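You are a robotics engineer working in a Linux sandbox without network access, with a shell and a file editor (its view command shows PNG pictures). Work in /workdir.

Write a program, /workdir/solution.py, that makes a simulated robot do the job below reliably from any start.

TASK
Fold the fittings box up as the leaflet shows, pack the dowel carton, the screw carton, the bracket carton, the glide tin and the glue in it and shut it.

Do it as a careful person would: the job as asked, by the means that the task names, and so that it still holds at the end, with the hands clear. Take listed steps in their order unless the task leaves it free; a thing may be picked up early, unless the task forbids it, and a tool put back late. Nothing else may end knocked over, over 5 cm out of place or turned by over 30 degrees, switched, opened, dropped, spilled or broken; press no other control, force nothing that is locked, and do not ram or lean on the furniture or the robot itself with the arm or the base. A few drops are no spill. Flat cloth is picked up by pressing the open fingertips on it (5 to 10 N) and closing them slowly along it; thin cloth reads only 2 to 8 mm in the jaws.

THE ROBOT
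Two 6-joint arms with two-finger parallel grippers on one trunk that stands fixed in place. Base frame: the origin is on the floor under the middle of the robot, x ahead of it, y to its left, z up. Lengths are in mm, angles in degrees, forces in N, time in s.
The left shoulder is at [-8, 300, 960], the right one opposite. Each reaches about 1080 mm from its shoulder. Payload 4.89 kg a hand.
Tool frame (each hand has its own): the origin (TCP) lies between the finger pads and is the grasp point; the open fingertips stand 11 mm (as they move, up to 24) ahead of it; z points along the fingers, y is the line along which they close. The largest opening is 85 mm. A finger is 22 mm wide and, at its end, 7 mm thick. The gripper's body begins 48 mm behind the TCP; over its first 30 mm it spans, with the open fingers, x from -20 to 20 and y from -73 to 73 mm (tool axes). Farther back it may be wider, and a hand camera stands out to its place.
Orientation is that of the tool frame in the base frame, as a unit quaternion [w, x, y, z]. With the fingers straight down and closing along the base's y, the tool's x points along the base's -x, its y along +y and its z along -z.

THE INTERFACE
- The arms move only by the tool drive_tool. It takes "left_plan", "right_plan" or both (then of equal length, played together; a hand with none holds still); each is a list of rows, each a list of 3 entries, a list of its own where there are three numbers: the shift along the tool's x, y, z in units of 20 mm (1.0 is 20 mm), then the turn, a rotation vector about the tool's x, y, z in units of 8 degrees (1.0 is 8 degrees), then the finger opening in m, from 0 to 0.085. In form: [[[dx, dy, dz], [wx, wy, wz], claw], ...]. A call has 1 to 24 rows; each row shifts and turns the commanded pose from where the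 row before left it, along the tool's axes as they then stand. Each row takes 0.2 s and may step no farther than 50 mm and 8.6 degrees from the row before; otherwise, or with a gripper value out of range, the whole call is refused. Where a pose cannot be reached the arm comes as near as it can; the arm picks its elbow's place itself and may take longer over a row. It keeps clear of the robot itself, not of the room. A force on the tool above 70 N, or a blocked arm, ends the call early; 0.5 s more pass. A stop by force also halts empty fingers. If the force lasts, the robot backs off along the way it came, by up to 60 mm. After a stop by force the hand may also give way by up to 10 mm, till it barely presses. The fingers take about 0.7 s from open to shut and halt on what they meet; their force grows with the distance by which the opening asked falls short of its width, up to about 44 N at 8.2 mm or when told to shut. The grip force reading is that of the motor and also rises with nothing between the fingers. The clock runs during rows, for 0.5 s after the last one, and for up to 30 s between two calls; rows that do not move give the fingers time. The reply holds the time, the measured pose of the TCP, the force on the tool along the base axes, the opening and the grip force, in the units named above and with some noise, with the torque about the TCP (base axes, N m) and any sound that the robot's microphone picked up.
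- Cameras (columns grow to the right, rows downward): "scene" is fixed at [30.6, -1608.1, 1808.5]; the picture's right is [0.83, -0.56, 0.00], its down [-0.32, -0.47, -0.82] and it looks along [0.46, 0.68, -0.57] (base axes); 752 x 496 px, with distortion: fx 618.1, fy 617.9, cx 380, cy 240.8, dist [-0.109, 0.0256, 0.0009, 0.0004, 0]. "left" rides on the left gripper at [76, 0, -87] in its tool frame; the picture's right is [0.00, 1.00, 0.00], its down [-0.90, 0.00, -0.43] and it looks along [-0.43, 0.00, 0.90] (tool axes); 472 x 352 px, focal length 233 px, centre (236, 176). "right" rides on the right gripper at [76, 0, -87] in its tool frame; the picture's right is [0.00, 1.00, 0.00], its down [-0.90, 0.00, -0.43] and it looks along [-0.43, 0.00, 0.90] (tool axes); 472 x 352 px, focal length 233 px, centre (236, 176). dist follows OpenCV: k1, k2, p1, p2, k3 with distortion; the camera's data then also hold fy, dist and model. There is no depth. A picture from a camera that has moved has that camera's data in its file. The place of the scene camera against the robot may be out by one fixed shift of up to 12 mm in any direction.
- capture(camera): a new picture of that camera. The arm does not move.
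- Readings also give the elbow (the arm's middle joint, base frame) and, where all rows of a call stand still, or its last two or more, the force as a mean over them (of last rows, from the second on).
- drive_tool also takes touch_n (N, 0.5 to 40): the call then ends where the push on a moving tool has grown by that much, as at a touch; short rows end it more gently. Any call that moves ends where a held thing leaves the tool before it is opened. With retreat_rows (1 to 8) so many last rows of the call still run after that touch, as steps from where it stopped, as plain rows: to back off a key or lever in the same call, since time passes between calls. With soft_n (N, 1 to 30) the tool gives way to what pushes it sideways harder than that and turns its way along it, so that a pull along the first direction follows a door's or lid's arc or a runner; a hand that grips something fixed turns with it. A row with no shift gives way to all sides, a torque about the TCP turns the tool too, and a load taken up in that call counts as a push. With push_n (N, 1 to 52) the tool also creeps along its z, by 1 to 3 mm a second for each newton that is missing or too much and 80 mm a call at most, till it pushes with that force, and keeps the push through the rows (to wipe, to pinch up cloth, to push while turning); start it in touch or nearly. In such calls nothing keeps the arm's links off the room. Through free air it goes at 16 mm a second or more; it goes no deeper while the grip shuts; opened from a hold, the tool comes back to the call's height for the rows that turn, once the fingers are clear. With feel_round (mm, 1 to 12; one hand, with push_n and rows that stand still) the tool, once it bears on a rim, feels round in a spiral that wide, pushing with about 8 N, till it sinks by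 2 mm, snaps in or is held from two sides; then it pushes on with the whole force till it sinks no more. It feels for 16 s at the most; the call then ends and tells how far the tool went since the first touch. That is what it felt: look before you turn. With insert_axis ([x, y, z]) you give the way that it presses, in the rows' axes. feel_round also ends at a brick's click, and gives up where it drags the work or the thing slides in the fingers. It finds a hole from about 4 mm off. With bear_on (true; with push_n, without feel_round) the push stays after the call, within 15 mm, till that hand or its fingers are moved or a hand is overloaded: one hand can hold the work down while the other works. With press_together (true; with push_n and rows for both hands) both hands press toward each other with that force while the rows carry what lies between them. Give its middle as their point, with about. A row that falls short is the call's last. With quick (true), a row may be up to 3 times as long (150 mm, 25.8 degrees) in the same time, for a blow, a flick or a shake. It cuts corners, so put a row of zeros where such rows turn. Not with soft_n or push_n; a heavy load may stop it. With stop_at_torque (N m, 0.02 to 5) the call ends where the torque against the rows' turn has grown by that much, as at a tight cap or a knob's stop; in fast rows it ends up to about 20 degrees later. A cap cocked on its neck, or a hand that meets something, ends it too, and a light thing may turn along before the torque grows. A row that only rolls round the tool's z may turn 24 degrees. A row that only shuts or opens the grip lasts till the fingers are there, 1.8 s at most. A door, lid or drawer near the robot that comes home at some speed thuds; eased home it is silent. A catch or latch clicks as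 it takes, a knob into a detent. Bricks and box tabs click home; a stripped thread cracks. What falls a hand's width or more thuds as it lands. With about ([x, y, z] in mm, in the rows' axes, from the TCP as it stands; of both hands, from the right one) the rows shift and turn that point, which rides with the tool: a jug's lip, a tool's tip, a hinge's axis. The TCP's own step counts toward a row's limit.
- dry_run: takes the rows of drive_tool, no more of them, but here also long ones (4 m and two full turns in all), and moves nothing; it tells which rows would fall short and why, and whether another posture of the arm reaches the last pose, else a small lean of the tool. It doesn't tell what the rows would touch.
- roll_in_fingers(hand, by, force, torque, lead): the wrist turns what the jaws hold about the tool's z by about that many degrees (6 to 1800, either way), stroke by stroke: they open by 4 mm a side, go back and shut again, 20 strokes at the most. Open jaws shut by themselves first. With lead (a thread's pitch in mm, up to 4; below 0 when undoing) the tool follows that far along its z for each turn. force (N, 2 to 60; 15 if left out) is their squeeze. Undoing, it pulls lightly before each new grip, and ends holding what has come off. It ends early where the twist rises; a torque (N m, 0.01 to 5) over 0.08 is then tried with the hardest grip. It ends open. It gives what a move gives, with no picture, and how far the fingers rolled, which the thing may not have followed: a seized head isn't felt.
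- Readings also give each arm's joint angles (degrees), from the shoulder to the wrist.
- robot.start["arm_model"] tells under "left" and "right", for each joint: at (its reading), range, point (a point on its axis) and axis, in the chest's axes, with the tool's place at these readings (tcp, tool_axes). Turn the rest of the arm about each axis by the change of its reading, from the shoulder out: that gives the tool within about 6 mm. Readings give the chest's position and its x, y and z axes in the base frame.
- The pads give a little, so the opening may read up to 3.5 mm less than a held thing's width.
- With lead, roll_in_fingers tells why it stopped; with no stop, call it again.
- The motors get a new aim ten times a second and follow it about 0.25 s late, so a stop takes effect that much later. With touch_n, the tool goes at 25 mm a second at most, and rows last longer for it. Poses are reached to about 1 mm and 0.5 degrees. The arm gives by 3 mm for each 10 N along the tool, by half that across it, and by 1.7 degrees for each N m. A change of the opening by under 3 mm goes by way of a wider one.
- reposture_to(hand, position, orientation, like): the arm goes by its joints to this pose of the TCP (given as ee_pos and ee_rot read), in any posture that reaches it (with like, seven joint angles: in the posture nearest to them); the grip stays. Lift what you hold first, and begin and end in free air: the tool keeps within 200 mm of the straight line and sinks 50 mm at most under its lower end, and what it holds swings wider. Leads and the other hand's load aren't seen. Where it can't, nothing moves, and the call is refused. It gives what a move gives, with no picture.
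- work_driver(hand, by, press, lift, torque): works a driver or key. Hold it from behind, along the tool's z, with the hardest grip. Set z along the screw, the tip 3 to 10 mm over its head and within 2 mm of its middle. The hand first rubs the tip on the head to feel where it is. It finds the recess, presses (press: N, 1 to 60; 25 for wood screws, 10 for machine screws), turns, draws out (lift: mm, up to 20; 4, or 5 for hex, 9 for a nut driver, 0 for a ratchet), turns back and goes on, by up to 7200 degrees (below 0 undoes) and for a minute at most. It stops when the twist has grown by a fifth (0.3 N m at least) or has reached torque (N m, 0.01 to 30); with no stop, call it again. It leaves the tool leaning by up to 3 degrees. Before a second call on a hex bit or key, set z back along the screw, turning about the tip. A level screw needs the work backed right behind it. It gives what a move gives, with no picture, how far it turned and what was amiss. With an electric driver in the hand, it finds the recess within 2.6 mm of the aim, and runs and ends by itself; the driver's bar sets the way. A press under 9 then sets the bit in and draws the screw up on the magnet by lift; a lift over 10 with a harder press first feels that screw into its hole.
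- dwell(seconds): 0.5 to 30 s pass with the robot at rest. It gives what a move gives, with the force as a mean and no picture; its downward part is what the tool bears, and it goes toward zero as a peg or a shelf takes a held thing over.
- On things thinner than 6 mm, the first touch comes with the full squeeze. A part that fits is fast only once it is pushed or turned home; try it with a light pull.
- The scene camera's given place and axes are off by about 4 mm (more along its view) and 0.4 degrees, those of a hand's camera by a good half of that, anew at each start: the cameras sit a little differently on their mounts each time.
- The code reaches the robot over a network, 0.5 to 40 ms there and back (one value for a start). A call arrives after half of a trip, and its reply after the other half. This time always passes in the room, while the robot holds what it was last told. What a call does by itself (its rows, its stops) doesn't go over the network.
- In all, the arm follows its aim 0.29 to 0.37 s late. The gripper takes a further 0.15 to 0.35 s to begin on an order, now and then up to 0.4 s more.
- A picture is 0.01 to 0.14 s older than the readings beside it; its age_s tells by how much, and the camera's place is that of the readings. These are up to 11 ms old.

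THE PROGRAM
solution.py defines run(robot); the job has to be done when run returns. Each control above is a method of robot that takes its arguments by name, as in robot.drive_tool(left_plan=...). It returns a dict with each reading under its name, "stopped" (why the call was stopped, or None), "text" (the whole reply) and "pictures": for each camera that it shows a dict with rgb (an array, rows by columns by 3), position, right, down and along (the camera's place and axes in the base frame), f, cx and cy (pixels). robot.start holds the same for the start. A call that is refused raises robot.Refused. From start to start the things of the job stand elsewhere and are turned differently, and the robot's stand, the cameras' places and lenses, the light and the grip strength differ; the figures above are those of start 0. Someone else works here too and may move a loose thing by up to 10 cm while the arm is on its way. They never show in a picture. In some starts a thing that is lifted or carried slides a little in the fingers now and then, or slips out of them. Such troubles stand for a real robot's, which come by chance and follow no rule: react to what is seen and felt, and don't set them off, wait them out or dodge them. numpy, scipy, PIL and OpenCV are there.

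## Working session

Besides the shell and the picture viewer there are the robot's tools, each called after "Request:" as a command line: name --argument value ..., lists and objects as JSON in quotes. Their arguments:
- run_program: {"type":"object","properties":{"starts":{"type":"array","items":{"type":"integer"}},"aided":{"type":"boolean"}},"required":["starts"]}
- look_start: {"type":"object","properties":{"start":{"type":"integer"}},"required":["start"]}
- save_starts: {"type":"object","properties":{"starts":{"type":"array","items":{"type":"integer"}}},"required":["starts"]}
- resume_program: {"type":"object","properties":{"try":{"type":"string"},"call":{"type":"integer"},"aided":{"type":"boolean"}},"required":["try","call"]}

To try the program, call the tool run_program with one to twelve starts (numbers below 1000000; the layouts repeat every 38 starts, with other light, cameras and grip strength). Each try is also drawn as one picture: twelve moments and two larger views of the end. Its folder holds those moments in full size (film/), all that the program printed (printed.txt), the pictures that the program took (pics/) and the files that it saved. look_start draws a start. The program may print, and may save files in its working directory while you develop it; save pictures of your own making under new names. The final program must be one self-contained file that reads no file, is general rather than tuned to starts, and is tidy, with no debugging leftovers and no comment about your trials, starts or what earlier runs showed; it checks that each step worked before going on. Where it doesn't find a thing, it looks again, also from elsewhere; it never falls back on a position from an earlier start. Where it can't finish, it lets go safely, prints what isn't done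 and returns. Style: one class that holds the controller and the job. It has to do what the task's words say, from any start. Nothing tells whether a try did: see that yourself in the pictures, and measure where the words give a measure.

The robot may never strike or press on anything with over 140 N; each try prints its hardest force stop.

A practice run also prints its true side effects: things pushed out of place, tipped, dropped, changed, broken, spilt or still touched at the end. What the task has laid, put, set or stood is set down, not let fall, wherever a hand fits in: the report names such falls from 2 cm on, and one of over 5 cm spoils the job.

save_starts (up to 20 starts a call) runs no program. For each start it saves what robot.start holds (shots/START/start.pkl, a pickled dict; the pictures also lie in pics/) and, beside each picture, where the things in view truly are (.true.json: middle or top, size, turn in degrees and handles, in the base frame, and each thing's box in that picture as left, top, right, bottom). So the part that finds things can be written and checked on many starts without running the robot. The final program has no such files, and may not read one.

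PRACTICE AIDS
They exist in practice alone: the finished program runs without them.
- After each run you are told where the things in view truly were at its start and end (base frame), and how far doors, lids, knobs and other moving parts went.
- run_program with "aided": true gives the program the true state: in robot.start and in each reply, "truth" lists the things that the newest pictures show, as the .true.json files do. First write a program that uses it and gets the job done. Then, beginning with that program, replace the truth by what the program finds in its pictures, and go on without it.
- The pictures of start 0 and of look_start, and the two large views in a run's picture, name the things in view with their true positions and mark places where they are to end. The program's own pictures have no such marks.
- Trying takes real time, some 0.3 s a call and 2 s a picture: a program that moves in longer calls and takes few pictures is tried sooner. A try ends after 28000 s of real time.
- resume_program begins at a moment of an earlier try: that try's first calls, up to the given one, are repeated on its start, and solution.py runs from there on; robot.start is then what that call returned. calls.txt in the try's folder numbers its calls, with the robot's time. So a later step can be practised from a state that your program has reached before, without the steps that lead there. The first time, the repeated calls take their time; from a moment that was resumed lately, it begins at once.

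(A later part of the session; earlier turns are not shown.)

```bash
cd /workdir/runs; for r in 023 024 025 034; do echo "#### $r"; cat ${r}_start10/solution.py; echo "--- printed"; cat ${r}_start10/printed.txt | cut -c1-260; done
```

```text
#### 023
import sys,os
sys.path.insert(0,'/workdir')
from dev import *
def run(robot):
    b=Dev(robot); b.flat=True; W=b.W; D=b.D
    h='right'; b.claw[h]=0; b.claw['left']=0; b.snap(h); b.snap('scene'); b.truebox(); b.flat=False
    V=lean([0,1,0],0,[1,0,0])
    b.run(h,[(-170,60,130)],V)
    b.holdb('left',0,-55,lean([0,1,0],12,[0,-1,0]),45); b.log('hold')
    for sx in (-1,1):
        b.run(h,[(sx*170,60,100),(sx*170,-20,40)],V); b.snap(h); b.snap('left'); b.truebox()
        pts=b.raise_(h,(101.5*sx,-20,0),(sx,0,0),50,V,142,shift=np.array([0,45,0]))
        b.r=robot.dwell(seconds=8); b.log('dwelt',h)
        b.run(h,pts[::-1][2:12:2]+[(sx*150,60,100)],V,step=15); b.log('off',h); b.snap(h)
    b.truebox()
    for sx in (1,-1):
        b.ear(h,sx,1,V,side=84,a1=145); b.snap(h)
    b.run(h,[(-100,200,150)],V)
    h='left'; b.rise(h,130)
    V=lean([-.8,.6,0],14,[1,0,0])
    b.run(h,[(-60,-200,130)],V)
    b.holdb('right',0,35,lean([0,-1,0],22,[0,1,0]),25); b.snap('right'); b.snap('left'); b.truebox(); b.log('hold')
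    b.ear(h,-1,-1,V,side=80,a1=145); b.snap(h)
    V=lean([-.8,.6,0],0,[1,0,0])
    b.ear(h,1,-1,V,side=80,a1=145); b.snap(h)
    def G(l): return lean([0,1,0],l,[1,0,0])
    def U(y,z,l,w): return b.P(h,(0,y+w/2*cos(l),z+w/2*sin(l)),G(l),w)
    b.path(h,[U(-203,75,7,60)]); b.snap(h); b.press('right',45); b.truebox()
    b.fine(h,*U(-203,5,7,60)); b.by(h,-UP*9,touch_n=2); b.by(h,UP*.2); b.log('table',h)
    b.by(h,D(0,12,0),touch_n=5); t=b.tipb(h)-[0,30*cos(7),30*sin(7)]; b.log(f'edge {t}',h)
    b.by(h,D(0,4,0)); b.log('pressed',h); L=-145-t[1]-4
    b.path(h,[U(-145-L*cos(a),t[2]+L*sin(a),7,60) for a in range(0,57,4)],step=5); b.log('lifted',h)
    b.path(h,[U(-203,28,7,60),U(-203,3,7,60)],step=10); b.log('down',h)
    b.path(h,[U(-145-51*cos(a)-1.5*sin(a),max(3,51*sin(a)-14),7,60) for a in range(16,66,6)],step=6); b.log('swept',h)
    def Q(a,w=0):
        f=65+a*.36; return b.P(h,(0,-91.5-50*cos(a)-38*cos(f),1.5+47.5*sin(a)+38*sin(f)),G(90-f),w)
    b.path(h,[U(-163,35,15,40),U(-162,35,25,20)]+[Q(0)]*4); b.log('grip',h); print(b.r['left_grip_width'])
    b.path(h,[Q(a) for a in range(0,92,7)]); b.log('up',h)
    b.path(h,[Q(91,30)]*3+[b.P(h,(0,-125,90),G(0),30),b.P(h,(0,-125,115),G(0),30)]); b.snap(h); b.log('off',h)
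    for sx in (-1,1):
        V=lean([-.8,.6,0],14*(sx<0),[1,0,0])
        b.run(h,[(sx*130,-70,110),(sx*130,-70,32),(sx*114,-70,32)]+[(sx*114,-70,32)]*8+[(sx*130,-70,32),(sx*130,-70,110)],V); b.snap(h); b.log('side',h)
    b.path(h,[U(-195,100,30,42),U(-195,36,40,42)]); b.snap(h)
    for w in [[(-140,36,40,42)],[(-120,36,40,42)],[(-105,36,40,42)],[(-94,36,40,42)],[(-94,36,30,42)],[(-94,36,20,42)],[(-94,36,10,42)],[(-94,34,0,40)],[(-94,24,0,36)],[(-94,18,0,28)],[(-94,18,0,20)],[(-94,18,0,14)],[(-92,18,0,6)]]:
        b.path(h,[U(*q) for q in w]+[U(*w[-1])]*2,step=8); b.log(str(w[-1])+str(b.r['left_grip_width']),h)
        if b.F(h)[2]>40: break
    b.snap(h)
    b.path(h,[U(-102,w[-1][1],0,44)]*3+[U(-102,100,0,44)]); b.snap(h); b.log('off',h)
--- printed
box [ 760.9 -155.2  740. ] 181.3 13
null [-12.5   4.5   0. ] [-4.4  2.6 44.7]
156s hold: L tip[  0.4 -54.5   4.2] F[ 4.3 -2.7 44.7] e[-3.6  1.5 -0.6] R tip[-168.8   61.2  130.7] F[ 0.1 -0.4 -0.4] e[1.3 1.1 0.7] | 761 -155 -179 t0 
box [ 761.  -155.2  740. ] 181.25 13
165s pressed 3.5: R tip[-162.3  -19.9    0.5] F[-10.7  -2.7   0.1] e[-3.1  0.2  0.5] | 761 -155 -179 t0 Ls=1
168s lifted: R tip[-155.4  -19.8   25.3] F[-11.   -1.5   0.7] e[-3.2  0.3  0.7] | 761 -155 -179 t0 Ls=31
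172s pressed 3.2: R tip[-160.4   25.6    2.7] F[-8.1 -1.1  0.8] e[-2.1  0.4  1.9] | 761 -155 -179 t0 Ls=14
176s swept 142 [-100.7   25.     0. ]: R tip[-82.4  25.6  30.8] F[-5.6  1.1  1.8] e[-2.   0.5  2.9] | 761 -155 -179 t0 Ls=137 Lfe=-4 Lbe=-4
185s dwelt: R tip[-82.1  25.7  30.6] F[-5.5  0.8  2.2] e[-1.7  0.6  2.7] | 761 -155 -179 t0 Ls=137 Lfe=-5 Lbe=-5
188s off: R tip[-149.    60.7  100. ] F[ 0.8  0.1 -0.4] e[ 1.   0.7 -0. ] | 761 -155 -179 t0 Ls=81 Lfe=-1 Lbe=-1
box [ 760.6 -155.3  740. ] 181.13 13
197s pressed 3.5: R tip[162.2 -18.9  -0.1] F[11.6 -0.4  0.3] e[3.2 0.  0.1] | 761 -155 -179 t0 Ls=81 Lfe=-1 Lbe=-1
199s lifted: R tip[156.1 -19.1  23.9] F[12.6  1.8  1.5] e[ 4.   0.8 -0.4] | 761 -155 -179 t0 Rs=28 Ls=81 Lfe=-1 Lbe=-1
204s pressed 3.7: R tip[160.3  25.8   1.7] F[ 6.7 -0.   0.3] e[ 2.7  0.4 -0.5] | 762 -155 -179 t0 Rs=8 Ls=81 Lfe=-1 Lbe=-1
208s swept 142 [100.5  25.    0. ]: R tip[82.1 24.4 28.8] F[ 5.4 -1.4  4.9] e[ 1.9 -0.4  1.1] | 762 -155 -179 t0 Rs=138 Ls=81 Rfe=-6 Lfe=-1 Rbe=-6 Lbe=-1
217s dwelt: R tip[81.8 24.5 28.6] F[ 5.7 -1.5  4.2] e[ 1.6 -0.3  0.9] | 762 -155 -178 t0 Rs=138 Ls=81 Rfe=-8 Lfe=-1 Rbe=-8 Lbe=-1
219s off: R tip[149.9  59.5  99.2] F[ 1.3  0.2 -0.6] e[-0.1 -0.3 -0.8] | 762 -155 -178 t0 Rs=82 Ls=81 Rfe=-1 Lfe=-1 Rbe=-1 Lbe=-1
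box [ 762.2 -155.2  740. ] 181.58 13
225s ear 1 1: R tip[70.6 66.1 21.9] F[-1.1  0.5  0. ] e[ 0.2  0.7 -0.4] | 762 -155 -178 t0 Rs=80 Ls=81 Rfe=-1 Lfe=-1 Rbe=142 Lbe=-1
228s off: R tip[ 70.3 109.8  74.4] F[ 1.1 -0.4  0.2] e[ 0.   1.5 -0.6] | 762 -155 -178 t0 Rs=77 Ls=81 Rfe=-1 Lfe=-1 Rbe=74 Lbe=-1
234s ear -1 1: R tip[-70.6  66.3  22. ] F[ 0.2  0.8 -0.4] e[-0.1  0.9 -0.3] | 762 -155 -178 t0 Rs=77 Ls=80 Rfe=-1 Lfe=-1 Rbe=74 Lbe=142
237s off: R tip[-70.9 108.9  75.4] F[-0.6 -0.5 -0.2] e[-0.5  0.5  0.4] | 762 -155 -178 t0 Rs=77 Ls=76 Rfe=-1 Lfe=-1 Rbe=74 Lbe=73
SHORT ["left joints allow a turn about the tool's z of: [110.0, -230.0]"]
null [-8.  -0.2  0. ] [-1.4  0.6 23.3]
box [ 762.2 -155.   740. ] 181.51 13
255s hold: L tip[ -60.6 -200.1  131. ] F[-0.1  0.3 -0.4] e[-1.  -0.2  1. ] R tip[-0.6 35.8  6.3] F[ 1.4 -0.6 23.3] e[-2.5  0.2 -0.6] | 762 -155 -178 t0 Rs=77 Ls=76 Rfe=-1 Lfe=-1 Rbe=74 Lbe=73
262s ear -1 -1: L tip[-74.  -65.5  24.5] F[ 0.4 -0.2  1.5] e[-1.2 -0.   0.7] | 762 -155 -178 t0 Rs=77 Ls=77 Rfe=-1 Lfe=143 Rbe=74 Lbe=73
265s off: L tip[ -74.3 -109.5   76.1] F[ 0.4 -0.  -0.2] e[-1.9 -0.8  1.1] | 762 -155 -178 t0 Rs=77 Ls=75 Rfe=-1 Lfe=76 Rbe=74 Lbe=73
271s ear 1 -1: L tip[ 70.6 -64.7  24.2] F[-0.3 -0.1 -0.4] e[-1.9  0.9  0.4] | 762 -155 -178 t0 Rs=80 Ls=75 Rfe=143 Lfe=76 Rbe=74 Lbe=73
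274s off: L tip[  71.1 -107.6   74.5] F[ 0.1  1.1 -0.3] e[-1.4  0.8 -0.5] | 762 -155 -178 t0 Rs=76 Ls=75 Rfe=74 Lfe=76 Rbe=74 Lbe=73
null [-8.2  0.   0. ] [ 0.5  2.1 46.2]
box [ 762.3 -155.   740. ] 181.65 13
283s table: L tip[  -0.7 -172.4    4. ] F[0.3 0.4 1.3] e[-0.  -0.1 -0.1] | 762 -155 -178 t0 Rs=76 Ls=75 Rfe=74 Lfe=76 Rbe=74 Lbe=73
284s edge [  -0.8 -195.8    0.5]: L tip[  -0.8 -166.1    4.1] F[ 1.  -0.8  1.4] e[0. 0. 0.] | 762 -155 -178 t0 Rs=76 Ls=75 Rfe=74 Lfe=76 Rbe=74 Lbe=73
285s pressed: L tip[  -0.9 -165.2    3.9] F[ 1.6 -9.3 -0.3] e[-0.1 -3.  -0.5] | 762 -155 -178 t0 Rs=76 Ls=75 Rfe=74 Lfe=76 Rbe=74 Lbe=73
289s lifted: L tip[  -0.8 -143.7   46.4] F[-2.  -8.7  5.6] e[-0.7 -2.   3.1] | 762 -155 -178 t0 Rs=76 Ls=75 Rfe=74 Lfe=76 Rbe=74 Lbe=73 wt=38 iw=16
291s down: L tip[  -0.3 -171.2    6.5] F[-0.  -0.2 -0.2] e[-0.3  2.  -0.1] | 762 -155 -178 t0 Rs=76 Ls=75 Rfe=74 Lfe=76 Rbe=74 Lbe=73 fw=0 wt=14 iw=2
293s swept: L tip[  -0.4 -140.3   37.1] F[-0.1 -7.   1.8] e[-0.4 -1.2  1.3] | 762 -155 -178 t0 Rs=76 Ls=75 Rfe=74 Lfe=76 Rbe=74 Lbe=73 fw=1 wt=42 iw=15
295s grip: L tip[   0.6 -154.9   36.1] F[-0.3  4.4  0.3] e[0.5 2.4 0.1] | 762 -155 -178 t0 Rs=76 Ls=75 Rfe=74 Lfe=76 Rbe=74 Lbe=73 fw=11 wt=39 iw=14
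2.7
299s up: L tip[  0.9 -86.6  84.8] F[  2.   -4.3 -10. ] e[ 0.7 -1.  -1.7] | 762 -155 -178 t1 Rs=75 Ls=74 Rfe=89 Lfe=89 Rbe=74 Lbe=73 fw=89 wt=10 iw=-2 bw=2
302s off: L tip[   0.1 -124.4  114.4] F[-0.1 -0.3 -0.2] e[ 0.1  0.6 -0.6] | 762 -155 -178 t0 Rs=75 Ls=74 Rfe=74 Lfe=76 Rbe=74 Lbe=73 fw=44 wt=19 iw=4
306s side: L tip[-130.3  -68.7  109.8] F[ 1.3 -0.3 -1. ] e[-0.3  1.3 -0.2] | 762 -155 -178 t0 Rs=75 Ls=81 Rfe=74 Lfe=77 Rbe=73 Lbe=73 fw=42 wt=19 iw=4
311s side: L tip[129.8 -69.4 108.9] F[ 0.1 -0.  -0.6] e[-0.3  0.5 -1.1] | 762 -155 -178 t0 Rs=82 Ls=81 Rfe=77 Lfe=77 Rbe=73 Lbe=73 fw=41 wt=19 iw=3
316s (-140, 36, 40, 42)42.4: L tip[   0.7 -124.1   49.4] F[ 0.4 -2.1  1.8] e[ 0.6 -0.2 -0.2] | 762 -155 -178 t0 Rs=77 Ls=77 Rfe=85 Lfe=85 Rbe=73 Lbe=73 fw=74 wt=21 iw=4
317s (-120, 36, 40, 42)42.4: L tip[   0.4 -102.6   50.2] F[ 0.3 -2.   0.8] e[0.2 1.3 0.6] | 762 -155 -178 t0 Rs=77 Ls=77 Rfe=95 Lfe=95 Rbe=73 Lbe=73 fw=92 wt=22 iw=4
318s (-105, 36, 40, 42)43.9: L tip[ -0.6 -88.2  52.2] F[ 2.4 -3.4  3.5] e[-0.8  0.8  2.4] | 762 -155 -178 t0 Rs=77 Ls=77 Rfe=108 Lfe=106 Rbe=73 Lbe=73 fw=94 wt=30 iw=5
320s (-94, 36, 40, 42)45.0: L tip[ -0.6 -77.5  52.2] F[-0.1 -2.3  3.6] e[-0.7  0.6  2.3] | 762 -155 -178 t0 Rs=77 Ls=76 Rfe=108 Lfe=106 Rbe=73 Lbe=73 fw=94 wt=31 iw=6
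321s (-94, 36, 30, 42)45.6: L tip[ -0.6 -75.7  50.1] F[ 1.4 -2.4  5.9] e[-0.6  0.3  3.1] | 762 -155 -178 t0 Rs=77 Ls=76 Rfe=108 Lfe=106 Rbe=73 Lbe=73 fw=94 wt=37 iw=9
323s (-94, 36, 20, 42)46.9: L tip[ -0.5 -73.7  46.4] F[-1.2 -1.2  5. ] e[-0.6  0.6  2.4] | 762 -155 -178 t0 Rs=77 Ls=76 Rfe=104 Lfe=103 Rbe=73 Lbe=73 fw=93 wt=38 iw=10
325s (-94, 36, 10, 42)45.3: L tip[ -0.3 -73.7  42.5] F[ 0.2 -4.2  4.7] e[-0.3 -0.2  2.4] | 762 -155 -178 t0 Rs=77 Ls=76 Rfe=110 Lfe=108 Rbe=73 Lbe=73 fw=94 wt=40 iw=11
327s (-94, 34, 0, 40)44.0: L tip[ -0.4 -74.5  39.8] F[-0.7 -5.2  9.6] e[-0.4 -0.5  5.2] | 762 -155 -178 t0 Rs=77 Ls=77 Rfe=109 Lfe=108 Rbe=73 Lbe=73 fw=94 wt=46 iw=16
328s (-94, 24, 0, 36)44.5: L tip[ -0.9 -74.3  37.9] F[ 3.1 -1.8 23.7] e[-0.8  1.9 12.8] | 762 -156 -178 t0 Rs=77 Ls=77 Rfe=109 Lfe=109 Rbe=73 Lbe=73 fw=94 wt=47 iw=17
329s (-94, 18, 0, 28)46.8: L tip[ -0.9 -77.3  31.3] F[ 4.1 -0.6 20.3] e[-0.8  2.7 11.1] | 762 -156 -178 t0 Rs=79 Ls=79 Rfe=103 Lfe=103 Rbe=73 Lbe=73 fw=88 wt=54 iw=24
330s (-94, 18, 0, 20)46.8: L tip[ -0.8 -81.   30.5] F[ 2.   0.1 18.8] e[-0.7  3.   9.9] | 762 -156 -178 t0 Rs=79 Ls=79 Rfe=98 Lfe=98 Rbe=73 Lbe=73 fw=84 wt=54 iw=28
332s (-94, 18, 0, 14)46.8: L tip[ -0.6 -84.1  30.1] F[ 2.9  0.2 17.1] e[-0.5  2.8  9.3] | 762 -156 -178 t0 Rs=79 Ls=79 Rfe=93 Lfe=94 Rbe=73 Lbe=73 fw=80 wt=54 iw=32
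333s (-92, 18, 0, 6)46.8: L tip[ -0.7 -86.4  29.5] F[ 1.1 -1.  15.5] e[-0.6  2.6  8.8] | 762 -156 -178 t0 Rs=80 Ls=80 Rfe=90 Lfe=90 Rbe=73 Lbe=73 fw=78 wt=54 iw=35
STOP stopped in row 3 (left hand): the held thing left the tool; the commanded p
STOP stopped in row 2 (left hand): the held thing left the tool; the commanded p
336s off: L tip[  0.5 -80.1  96.9] F[-1.2 -0.5 -0.1] e[ 0.4 -0.3 -3.3] | 762 -156 -178 t0 Rs=81 Ls=81 Rfe=83 Lfe=83 Rbe=73 Lbe=73 fw=62 wt=30 iw=15
#### 024
import sys,os
sys.path.insert(0,'/workdir')
from dev import *
def run(robot):
    b=Dev(robot); W=b.W; D=b.D; b.claw={'left':0,'right':0}
    b.snap('right'); b.snap('left'); b.snap('scene'); b.truebox(); h='left'
    def G(l): return lean([0,1,0],l,[1,0,0])
    def U(y,z,l,w): return b.P(h,(0,y+w/2*cos(l),z+w/2*sin(l)),G(l),w)
    b.path(h,[U(-195,100,30,0),U(-195,62,30,0)]); b.snap(h)
    for w in [[(-140,64,30,0)],[(-100,66,20,0)],[(-80,70,10,0)],[(-58,72,0,0)],[(-58,59,0,0)],[(-68,59,0,10),(-78,59,0,20),(-88,59,0,30),(-100,59,0,42)],[(-98,48,0,42)],[(-94,40,0,40)],[(-94,30,0,38)],[(-94,22,0,34)],[(-94,18,0,28)],[(-94,18,0,20)],[(-94,18,0,14)],[(-92,18,0,6)]]:
        b.path(h,[U(*q) for q in w]+[U(*w[-1])]*2,step=8); b.log(str(w[-1])+str(b.r['left_grip_width']),h)
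        if b.F(h)[2]>55: break
    b.snap(h)
    b.path(h,[U(-102,w[-1][1],0,44)]*3+[U(-102,100,0,44)]); b.snap(h); b.log('off',h)
--- printed
box [ 762.4 -155.2  740. ] 181.58 9
317s (-140, 64, 30, 0)0.0: L tip[   0.3 -139.2   65. ] F[ 0.2 -1.   0.4] e[0.2 0.8 1. ] | 762 -155 -178 t0 Rs=79 Rfe=79 Lfe=79 Rbe=73 Lbe=73 fw=53 wt=19 iw=3
319s (-100, 66, 20, 0)0.0: L tip[   0.  -101.    67.4] F[-0.7 -1.4  2. ] e[-0.  -1.1  1.4] | 762 -155 -178 t0 Rs=77 Rfe=87 Lfe=87 Rbe=73 Lbe=73 fw=81 wt=23 iw=4
321s (-80, 70, 10, 0)0.0: L tip[  0.  -80.9  72.2] F[-1.  -1.8  0.2] e[ 0.1 -0.8  2.3] | 762 -155 -178 t0 Rs=77 Rfe=97 Lfe=97 Rbe=73 Lbe=73 fw=92 wt=28 iw=6
323s (-58, 72, 0, 0)0.0: L tip[ -0.8 -58.5  74.6] F[-0.4 -3.3  2.2] e[-0.7 -0.4  2.6] | 762 -155 -178 t0 Rs=77 Rfe=110 Lfe=110 Rbe=73 Lbe=73 fw=94 wt=42 iw=12
324s (-58, 59, 0, 0)0.0: L tip[ -0.4 -55.1  64.9] F[0.9 1.5 7.2] e[-0.3  2.8  5.9] | 762 -155 -178 t0 Rs=79 Rfe=111 Lfe=111 Rbe=73 Lbe=73 fw=94 wt=54 iw=16
326s (-100, 59, 0, 42)42.6: L tip[ -0.6 -78.1  64.6] F[ 0.6 -0.5  5.6] e[-0.5  0.8  5.5] | 762 -155 -178 t0 Rs=80 Rfe=110 Lfe=110 Rbe=73 Lbe=73 fw=93 wt=55 iw=15
327s (-98, 48, 0, 42)43.5: L tip[ -0.5 -73.9  56.6] F[ 0.9  2.3 13.4] e[-0.5  2.8  8.4] | 762 -155 -178 t0 Rs=82 Rfe=112 Lfe=112 Rbe=73 Lbe=73 fw=92 wt=59 iw=23
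329s (-94, 40, 0, 40)41.2: L tip[ -0.5 -71.9  50. ] F[ 1.6  0.3 15.6] e[-0.4  1.9  9.8] | 762 -155 -178 t0 Rs=87 Rfe=108 Lfe=109 Rbe=73 Lbe=73 fw=91 wt=68 iw=26
STOP stopped in row 4 (left hand): the held thing left the tool; the commanded p
332s (-94, 30, 0, 38)38.7: L tip[ -0.  -74.1  29.8] F[-1.3  0.   4. ] e[-0.1  1.1 -0.2] | 762 -155 -178 t0 Rs=89 Rfe=90 Lfe=91 Rbe=73 Lbe=73 fw=89 wt=86 iw=42
334s (-94, 22, 0, 34)34.0: L tip[  0.3 -76.8  21.3] F[-1.3  2.   3. ] e[ 0.2  0.2 -0.7] | 762 -155 -178 t0 Rs=90 Rfe=90 Lfe=90 Rbe=73 Lbe=73 fw=89 wt=96 iw=43
335s (-94, 18, 0, 28)29.0: L tip[  0.7 -78.7  17.7] F[-0.2  2.   3.2] e[ 0.6  1.3 -0.4] | 762 -155 -178 t0 Rs=90 Rfe=90 Lfe=90 Rbe=73 Lbe=73 fw=89 wt=97 iw=52
336s (-94, 18, 0, 20)22.0: L tip[  0.8 -82.4  17. ] F[-1.8  3.1  1.7] e[ 0.7  1.5 -1. ] | 762 -155 -178 t0 Rs=90 Rfe=90 Lfe=90 Rbe=73 Lbe=73 fw=89 wt=96 iw=63
338s (-94, 18, 0, 14)18.8: L tip[  0.6 -83.7  17.2] F[0.5 4.7 1.1] e[ 0.6  3.1 -0.9] | 762 -155 -178 t0 Rs=90 Rfe=90 Lfe=90 Rbe=73 Lbe=73 fw=89 wt=86 iw=78
339s (-92, 18, 0, 6)14.2: L tip[  0.6 -86.1  18.1] F[-0.8  6.5  3.1] e[0.5 2.7 0.2] | 762 -155 -178 t0 Rs=88 Rfe=90 Lfe=90 Rbe=73 Lbe=73 fw=89 wt=74 iw=98
341s off: L tip[  0.2 -77.9  98.3] F[0.6 0.3 0.6] e[ 0.1  2.2 -1.7] | 762 -155 -178 t0 Rs=82 Ls=81 Lfe=81 Rbe=73 Lbe=73 fw=52 wt=54 iw=49
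#### 025
import sys,os
sys.path.insert(0,'/workdir')
from dev import *
def run(robot):
    b=Dev(robot); W=b.W; D=b.D; b.claw={'left':20,'right':0}
    b.snap('right'); b.snap('left'); b.snap('scene'); b.truebox(); h='left'
    def G(l): return lean([0,1,0],l,[1,0,0])
    def U(y,z,l,w): return b.P(h,(0,y+w/2*cos(l),z+w/2*sin(l)),G(l),w)
    for w in [[(-94,8,0,24)],[(-93,6,0,16)],[(-92,6,0,10)],[(-90,6,0,5)],[(-88,6,0,0)],[(-92,6,0,0)],[(-88,6,0,0)]]:
        b.path(h,[U(*q) for q in w]+[U(*w[-1])]*3,step=8); b.log(str(w[-1])+str(b.r['left_grip_width'])+' g%.0f'%b.r['left_grasp_force'],h)
        if b.F(h)[2]>55: break
    print(b.r['text']); print(b.r.keys())
    b.snap(h)
    b.path(h,[U(-102,8,0,30)]*3+[U(-102,100,0,30)]); b.snap(h); b.log('off',h)
--- printed
box [ 762.3 -155.4  740. ] 181.46 10
338s (-94, 8, 0, 24)24.8 g2: L tip[ -0.1 -81.5   9.6] F[1.  3.4 4.9] e[-0.1  0.5  1.5] | 762 -155 -178 t0 Rs=90 Ls=90 Rbe=73 Lbe=73 fw=89 wt=96 iw=63
340s (-93, 6, 0, 16)19.3 g16: L tip[  0.1 -83.9  10. ] F[0.  1.9 8.4] e[0.  0.9 3.9] | 762 -155 -178 t0 Rs=89 Ls=89 Rbe=73 Lbe=73 fw=89 wt=81 iw=86
STOP stopped in row 4 (left hand): the held thing left the tool; the commanded p
343s (-92, 6, 0, 10)10.5 g1: L tip[  0.1 -87.9   5.1] F[-0.6 -1.7 -1. ] e[ 0.1 -0.8 -0.9] | 762 -155 -178 t0 Rs=89 Ls=89 Rbe=73 Lbe=73 fw=90 wt=80 iw=99
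345s (-90, 6, 0, 5)8.9 g19: L tip[ -0.  -88.3   5.6] F[-0.7 -3.   0.2] e[-0.  -0.8 -0.3] | 762 -155 -178 t0 Rs=89 Ls=89 Rbe=73 Lbe=73 fw=90 wt=81 iw=100 heard: click, click
346s (-88, 6, 0, 0)8.9 g36: L tip[ -0.1 -88.3   5.6] F[-1.2 -2.3  0.4] e[-0.  -0.3 -0.1] | 762 -155 -178 t0 Rs=89 Ls=89 Rbe=73 Lbe=73 fw=90 wt=81 iw=100
348s (-92, 6, 0, 0)8.9 g36: L tip[  0.  -88.4   5.6] F[-5.   8.4 -0.1] e[ 0.2  3.5 -0.1] | 762 -155 -178 t0 Rs=89 Ls=89 Rbe=73 Lbe=73 fw=90 wt=81 iw=100
349s (-88, 6, 0, 0)8.9 g36: L tip[  0.1 -88.5   5.6] F[-4.3  1.5 -0.4] e[ 0.3 -0.5 -0.1] | 762 -155 -178 t0 Rs=89 Ls=89 Rbe=73 Lbe=73 fw=90 wt=81 iw=100
time: 349.2
left_ee_pos: [759.8, -67.0, 770.1]
left_ee_rot: [0.003, -0.014, 1.0, 0.0]
left_wrist_force: [4.3, -1.4, -0.4]
left_mean force: [2.49, -0.38, 0.13]
left_torque: [-0.09, 0.1, 0.0]
left_grip_width: 8.9
left_grasp_force: 35.5
left_joint angles: [25.8, 62.6, 0.0, 49.0, 111.8, 90.1, 27.4]
left_elbow: [397.8, 250.6, 1158.5]
right_ee_pos: [763.2, -200.8, 768.3]
right_ee_rot: [-0.144, 0.706, -0.68, -0.134]
right_wrist_force: [1.3, 1.6, 45.9]
right_mean force: [0.09, 1.3, 46.11]
right_still pressing with: 45
right_torque: [-0.01, 0.0, -0.01]
right_grip_width: 0.0
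right_grasp_force: 25.5
right_joint angles: [-0.7, 46.6, 0.0, 85.1, 131.8, 67.3, -92.8]
right_elbow: [369.8, -416.9, 1251.4]
left joints allow a turn about the tool's z of: [200.0, -140.0]
chest position: [-0.9, 0.4, 959.9]
chest axes: [[1.0, 0.0, 0.0011], [0.0, 1.0, -0.0003], [-0.0011, 0.0003, 1.0]]
dict_keys(['stopped', 'text', 'time', 'left_ee_pos', 'left_ee_rot', 'left_wrist_force', 'left_mean force', 'left_torque', 'left_grip_width', 'left_grasp_force', 'left_joint angles', 'left_elbow', 'right_ee_pos', 'right_ee_rot', 'right_wrist_force', 'right_mean
351s off: L tip[  1.3 -87.7  99.2] F[0.2 0.1 0.5] e[ 1.2 -0.6 -0.8] | 762 -155 -178 t0 Rs=89 Ls=89 Rbe=73 Lbe=73 fw=90 wt=81 iw=98
#### 034
import sys,os
sys.path.insert(0,'/workdir')
from dev import *
def run(robot):
    b=Dev(robot); W=b.W; D=b.D; b.claw={'left':30,'right':0}
    b.snap('right'); b.snap('left'); b.snap('scene'); b.truebox(); h='left'
    def G(l): return lean([0,1,0],l,[1,0,0])
    def U(y,z,l,w): return b.P(h,(0,y+w/2*cos(l),z+w/2*sin(l)),G(l),w)
    b.path(h,[U(-103,15,0,30)]+[b.P(h,(0,-88,15),G(0),0)]*4)
    V=lean([0,1,0],0,[0,1,0])
    b.rise('right',110); b.run('right',[(0,250,130)],V)
    b.by(h,[0,90,0],step=12); b.path(h,[(b.cmd[h][0],None,30)]*3); b.rise(h,100)
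    b.snap('right'); b.snap('left'); b.snap('scene'); b.truebox(); b.log('dragged')
    b.run('right',[(0,380,130)],V)
    b.holdb('left',0,200,lean([0,1,0],22,[0,-1,0]),45); b.log('hold')
    h='right'
    b.run(h,[(0,380,40)],V); b.snap(h); b.snap('left'); b.truebox()
    pts=b.raise_(h,(-20,314.5,0),(0,1,0),42,V,160,shift=np.array([40,0,0]))
    b.r=robot.dwell(seconds=8); b.log('dwelt',h)
    b.run(h,pts[::-1][2:12:2]+[(20,340,100)],V,step=15); b.snap(h); b.log('off',h)
    V=lean([0,-1,0],10,[1,0,0])
    for sx in (-1,1):
        b.run(h,[(sx*160,265,100),(sx*160,265,40)],V); b.snap(h); b.snap('left'); b.truebox()
        pts=b.raise_(h,(97.2*sx,240,0),(sx,0,0),42,V,115,shift=np.array([0,30,0]))
        b.run(h,pts[::-1][2:10:2]+[(sx*150,270,100)],V,step=15); b.snap(h); b.log('off',h)
    h='left'; b.holdb(h,-30,-30,lean([0,1,0],24,[0,-1,0]),30); b.log('hold',h)
    h='right'
    V=lean([0,-1,0],12,[1,0,0])
    b.run(h,[(60,150,100)],V); b.snap(h); b.snap('left'); b.truebox()
    for sx in (1,-1):
        b.ear(h,sx,1,V,side=89,a0=50,a1=160,dwell=2); b.snap(h); b.log('ear')
    def Q(a,w=0,l=0,up=0,dx=0): return b.P(h,pt('lid',(97.2+dx,235,14+up),bw=a,lid=l),lean([0,1,0],a+l-45,[0,-1,0]),w)
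    b.path(h,[b.P(h,(60,200,130),lean([0,1,0],0,[0,-1,0]),50),Q(0,50,0,70,8),Q(0,50,0,0,8),Q(0,30)]+[Q(0)]*4); b.log('grip',h)
    b.path(h,[Q(a) for a in range(0,91,5)]); b.snap('scene'); b.log('up',h)
    b.r=robot.dwell(seconds=4); b.snap(h)
    b.path(h,[Q(a) for a in (80,70,60,50,42)]); b.snap('scene'); b.log('down',h)
    b.path(h,[Q(42,44,0,0,8)]*3+[Q(42,44,0,60,8)]); b.snap(h); b.snap('scene'); b.log('off')
    h='left'; b.rise(h,110); b.run(h,[(0,-200,200)],lean([0,1,0],28,[0,-1,0]))
    h='right'
    b.path(h,[b.P(h,(60,150,260),lean([0,1,0],0,[0,-1,0]),30)]); b.snap(h); b.snap('scene'); b.truebox()
    for n,to,ax in [('dowel carton',(0,42),90),('screw carton',(-60,46),90),('bracket carton',(60,50),90),('glue',(-32,-22),0),('glide tin',(50,-22),90)]:
      for k in range(3):
        b.path(h,[(np.array([750,-750,1000]),frame(-UP,[0,1,0]),85)]); b.snap(h); b.snap('scene'); T=b.T()
        it=T[n]; print(it); w=it['size'][1]; y=it['yaw'] if cos(it['yaw'])>0 else it['yaw']+180
        if n=='glide tin': y=0
        R=frame(-UP,[-sin(y),cos(y),0]); g=np.r_[it['centre'][:2],750+tip(w)]
        b.path(h,[(g+UP*150,R,w+24),(g,),(g,None,0)],step=48); print(n,b.r['right_grip_width'])
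        t=min([b.yaw+ax+k for k in (-360,-180,0,180)],key=lambda t:abs((t-y+180)%360-180)+abs((t+180)%360-180)*.5)
        R2=frame(-UP,[-sin(t),cos(t),0]); g2=W(*to,13+tip(w))
        b.carry=True; b.path(h,[(g+UP*40,),(np.r_[760,-450,g[2]+200],R2),(g2+UP*200,),(g2+UP*6,)],step=48); b.carry=False
        if b.r['stopped']:
            b.log('slip',h); b.go(h,np.r_[b.cmd[h][0][:2],1000]); continue
        b.fine(h,g2+UP*4); b.by(h,-UP*8,touch_n=3); b.log('set',h)
        b.path(h,[(b.cmd[h][0]+UP*.5,None,w+10)]*2+[(g2+UP*200,),(np.r_[760,-450,g[2]+200],)],step=48); break
    b.snap('scene'); b.log('packed')
--- printed
box [ 762.3 -155.4  740. ] 181.61 10
SHORT ["right joints allow a turn about the tool's z of: [260.0, -80.0]"]
box [763.8 -66.4 740. ] 181.52 13
364s dragged: L tip[ -0.  -88.4 101. ] F[-0.4 -0.6  0.6] e[0. 0. 0.] R tip[  3.7 339.4 130.8] F[ 0.3  0.8 -0.3] e[0.1 0.4 0.8] | 764 -66 -178 t0 Rs=89 Ls=89 Rbe=73 Lbe=73 fw=90 wt=81 iw=98
null [-12.8   8.5   0. ] [ 0.  -3.  44.3]
377s hold: L tip[ -0.1 200.5   6. ] F[ 0.1  3.  44.3] e[-3.4  2.1 -1. ] R tip[  0.4 380.  131.2] F[ 0.1 -0.1  0. ] e[ 0.3 -0.1  1.2] | 764 -66 -178 t0 Rs=89 Ls=89 Rbe=73 Lbe=73 fw=90 wt=81 iw=98
box [764.1 -66.4 740. ] 181.44 12
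385s pressed 4.8: R tip[-19.8 367.2   0.3] F[ 0.2 11.5  0.1] e[-0.   4.5  0.4] | 764 -66 -178 t0 Rs=89 Ls=89 Rbe=73 Lbe=73 fw=90 wt=81 flap=1
388s lifted: R tip[-19.7 361.8  20.7] F[ 0.7 12.2  1.4] e[0.3 4.9 1.3] | 764 -66 -178 t0 Rs=89 Ls=89 Rbe=73 Lbe=73 fw=90 wt=81 flap=30
391s pressed 2.3: R tip[ 19.9 366.7   3.4] F[2.3 6.8 0.8] e[0.2 2.  0.2] | 764 -66 -178 t0 Rs=89 Ls=89 Rbe=73 Lbe=73 fw=90 wt=81 flap=10
396s swept 160 [ 20.  314.2   0. ]: R tip[ 19.8 295.5  14.5] F[-0.1  2.7  1.7] e[-0.2  0.9  0.4] | 764 -66 -178 t0 Rs=89 Ls=89 Rbe=73 Lbe=73 fw=90 wt=81 flap=158
405s dwelt: R tip[ 20.  295.1  14.1] F[-1.6  1.4  2.9] e[0.  0.5 0. ] | 764 -66 -178 t0 Rs=89 Ls=89 Rbe=73 Lbe=73 fw=90 wt=81 flap=159
407s off: R tip[ 20.5 339.9  99.6] F[-0.2  0.7  0.8] e[ 0.4 -0.  -0.4] | 764 -66 -178 t0 Rs=89 Ls=89 Rbe=73 Lbe=73 fw=90 wt=81 flap=95
box [764.  -66.3 740. ] 181.46 12
418s pressed 3.4: R tip[-149.8  240.4    1.4] F[-12.6   0.1   0. ] e[-3.  -0.1  0.1] | 764 -66 -178 t0 Rs=89 Ls=89 Rbe=73 Lbe=73 fw=90 wt=81 flap=95 Lw=2
420s lifted: R tip[-144.6  240.5   21.2] F[-10.2   2.2  -0.8] e[-3.7  0.4 -0.4] | 764 -66 -178 t0 Rs=89 Ls=89 Rbe=73 Lbe=73 fw=90 wt=81 flap=95 Lw=30
424s pressed 2.8: R tip[-148.7  270.1    3.6] F[-9.9  2.4  0.7] e[-1.4  0.5  1.2] | 764 -66 -178 t0 Rs=89 Ls=89 Rbe=73 Lbe=73 fw=90 wt=81 flap=95 Lw=13
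428s swept 115 [-97.1 270.    0. ]: R tip[-95.8 269.8  33.9] F[-5.   0.4  0.2] e[-0.1 -0.3  0.7] | 764 -66 -179 t0 Rs=89 Ls=89 Rbe=73 Lbe=73 fw=90 wt=81 flap=95 Lw=113
430s off: R tip[-147.7  270.1   99.3] F[ 0.4 -0.6  0.4] e[ 2.3  0.  -0.6] | 764 -66 -179 t0 Rs=89 Ls=89 Rbe=73 Lbe=73 fw=90 wt=81 flap=95 Lw=57
box [764.  -66.3 740. ] 181.46 12
440s pressed 3.2: R tip[149.6 239.4   0.6] F[10.6 -1.6  2.1] e[2.9 0.3 0.1] | 764 -66 -179 t0 Rs=89 Ls=89 Rbe=73 Lbe=73 fw=90 wt=81 flap=95 Lw=57
442s lifted: R tip[139.6 240.3  21.7] F[ 1.1 -0.8  0.3] e[-1.1  0.2  1. ] | 764 -66 -178 t0 Rs=89 Ls=89 Rbe=73 Lbe=73 fw=90 wt=81 flap=95 Rw=3 Lw=57
446s pressed 2.8: R tip[149.4 270.5   2.9] F[7.1 0.3 1. ] e[2.5 0.1 0.3] | 764 -66 -178 t0 Rs=89 Ls=89 Rbe=73 Lbe=73 fw=90 wt=81 flap=95 Rw=3 Lw=57
450s swept 115 [ 96.8 270.    0. ]: R tip[ 92.4 270.8  40.2] F[-1.3 -0.2 13.1] e[-2.5  0.8  7.6] | 764 -66 -178 t0 Rs=89 Ls=89 Rbe=73 Lbe=73 fw=90 wt=81 flap=95 Rw=111 Lw=57
453s off: R tip[150.8 270.6  99.5] F[0.4 0.3 0.7] e[ 0.9  0.6 -0.5] | 764 -66 -178 t0 Rs=89 Ls=89 Rbe=73 Lbe=73 fw=90 wt=81 iw=98 flap=95 Rw=52 Lw=57
SHORT ["left joints allow a turn about the tool's z of: [120.0, -230.0]"]
null [-8.8  2.7  0. ] [ 1.4 -2.1 28.6]
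464s hold: L tip[-30.  -30.1   6.7] F[-1.3  2.1 28.6] e[-2.2  0.5 -0.3] | 763 -65 -178 t0 Rs=89 Ls=89 Rbe=73 Lbe=73 fw=90 wt=81 iw=98 flap=95 Rw=52 Lw=57
box [762.9 -65.2 740. ] 181.61 13
472s ear 1 1: R tip[75.6 58.3 20.5] F[-0.6 -0.2  0.6] e[0.3 0.9 0.3] | 763 -65 -178 t0 Rs=89 Ls=89 Rbe=159 Lbe=73 fw=90 wt=81 iw=98 flap=95 Rw=52 Lw=57
475s off: R tip[64.3 93.4 75.3] F[-0.3 -0.7  0. ] e[1.6 0.3 0.3] | 763 -65 -178 t0 Rs=89 Ls=89 Rbe=89 Lbe=73 fw=90 wt=81 iw=98 flap=95 Rw=52 Lw=57
475s ear: L tip[-31.3 -28.9   6.7] F[-0.9  2.4 29.3] e[-2.2  0.5 -0.3] R tip[64.3 93.4 75.3] F[-0.3 -0.7  0. ] e[1.6 0.3 0.3] | 763 -65 -178 t0 Rs=89 Ls=89 Rbe=89 Lbe=73 fw=90 wt=81 iw=98 flap=95 Rw=52 Lw=57
482s ear -1 1: R tip[-75.3  58.6  20.9] F[ 0.1 -0.4 -0.2] e[0.3 1.3 0.7] | 763 -65 -178 t0 Rs=89 Ls=89 Lfe=90 Rbe=89 Lbe=158 fw=90 wt=81 iw=98 flap=95 Rw=52 Lw=57
484s off: R tip[-62.7  93.2  75.4] F[-0.4 -0.4 -1.2] e[0.3 0.2 0.4] | 763 -65 -178 t0 Rs=89 Ls=89 Lfe=90 Rbe=89 Lbe=88 fw=90 wt=81 iw=98 flap=95 Rw=52 Lw=57
484s ear: L tip[-31.3 -29.1   6.7] F[-0.5  0.9 28.6] e[-2.2  0.4 -0.3] R tip[-62.7  93.2  75.4] F[-0.4 -0.4 -1.2] e[0.3 0.2 0.4] | 763 -65 -178 t0 Rs=89 Ls=89 Lfe=90 Rbe=89 Lbe=88 fw=90 wt=81 iw=98 flap=95 Rw=52 Lw=57
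491s grip: R tip[ 96.7 236.1  13.7] F[-2.3 -1.1  0.4] e[-0.3  1.3 -0.3] | 763 -65 -178 t0 Rs=89 Ls=89 Lfe=90 Rbe=89 Lbe=88 fw=90 wt=81 iw=98 flap=95 Rw=89 Lw=57
496s up: R tip[ 98.8  80.6 146.2] F[-3.1  1.1  0.2] e[1.9 1.3 1.1] | 762 -65 -179 t0 Ls=89 Lfe=90 Lbe=89 fw=90 wt=81 iw=98 lid=6 flap=95 Rw=89
503s down: R tip[ 99.2 190.4 107.5] F[3.1 0.5 1.3] e[2.1 0.7 0.8] | 762 -65 -179 t0 Rs=89 Ls=89 Lbe=88 fw=90 wt=81 iw=98 lid=2 flap=95 Rw=89
504s off: L tip[-31.  -28.9   6.7] F[ 1.8  1.  30.5] e[-2.   0.5 -0.3] R tip[107.  150.1 151.2] F[0.  0.5 0.5] e[ 1.9  0.4 -0.2] | 762 -65 -179 t0 Rs=89 Ls=89 Lbe=88 fw=90 wt=81 iw=98 flap=95 Rw=56
SHORT ["left joints allow a turn about the tool's z of: [100.0, -240.0]"]
box [762.1 -64.8 740. ] 181.1 11
{'name': 'dowel carton', 'centre': [662.0, -1001.0, 753.0], 'size': [66.0, 44.0, 26.0], 'yaw': 46.0, 'tilt': 0, 'foot_top_z': [740.0, 766.0]}
dowel carton 42.7
526s set: R tip[-0.2 42.1 12. ] F[-0.2  0.5  1.9] e[0. 0. 0.] | 762 -65 -179 t0 Rs=89 Ls=89 Rbe=89 Lbe=88 fw=90 wt=81 iw=98 bw=35
{'name': 'screw carton', 'centre': [752.0, -960.0, 752.0], 'size': [58.0, 40.0, 24.0], 'yaw': -38.0, 'tilt': 0, 'foot_top_z': [740.0, 764.0]}
screw carton 40.1
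548s set: R tip[-60.   46.2  13.9] F[-0.1 -0.4 -0.6] e[0. 0. 0.] | 762 -65 -179 t0 Rs=89 Ls=89 Rbe=89 Lbe=88 fw=90 wt=81 iw=98 bw=35 Lw=57
{'name': 'bracket carton', 'centre': [829.0, -899.0, 754.0], 'size': [50.0, 44.0, 28.0], 'yaw': -32.0, 'tilt': 0, 'foot_top_z': [740.0, 768.0]}
SHORT ['right hand out of reach, approached as far as the arm can: row 4 (row 4: joint 3 at its end (1 is at the shoulder); short by 7.0 mm and 1.0 degrees)', "right joints allow a turn about the tool's z of: [180.0, -160.0]"]
bracket carton 67.9
569s set: R tip[58.5 50.   5.3] F[-0.6 -0.1 -0.5] e[-1.4  0.  -1.6] | 762 -65 -179 t0 Rs=89 Ls=89 Rbe=89 Lbe=88 fw=90 wt=81 iw=98 bw=35 Rw=56
{'name': 'glue', 'centre': [752.0, -852.0, 750.0], 'size': [80.0, 34.0, 20.0], 'yaw': -32.0, 'tilt': 0, 'foot_top_z': [740.0, 760.0]}
glue 34.1
592s set: R tip[-32.3 -21.3  13.1] F[ 0.3 -0.2  1. ] e[0. 0. 0.] | 758 -65 -179 t0 Rs=89 Ls=89 Rbe=89 Lbe=88 fw=90 wt=81 iw=98 bw=34 lid=-1
{'name': 'glide tin', 'centre': [663.0, -773.0, 751.0], 'size': [43.0, 43.0, 22.0], 'yaw': 136.0, 'tilt': 0, 'foot_top_z': [740.0, 762.0]}
glide tin 42.7
613s set: R tip[ 49.9 -22.7  11.1] F[ 0.6 -0.8  0.2] e[0. 0. 0.] | 758 -65 -179 t0 Rs=89 Ls=89 Rbe=89 Lbe=88 fw=90 wt=81 iw=98 bw=34 lid=-1
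618s packed: L tip[   1.8 -198.1  202.2] F[-0.6  0.5  0.1] e[0.8 1.5 2.2] R tip[ 12.9 386.9 210.3] F[-0.5 -0.3  0.2] e[ 3.4  1.9 -1.5] | 758 -65 -179 t0 Rs=89 Ls=89 fw=90 wt=81 iw=98 lid=-1 flap=95 Rw=56 Lw=57
```

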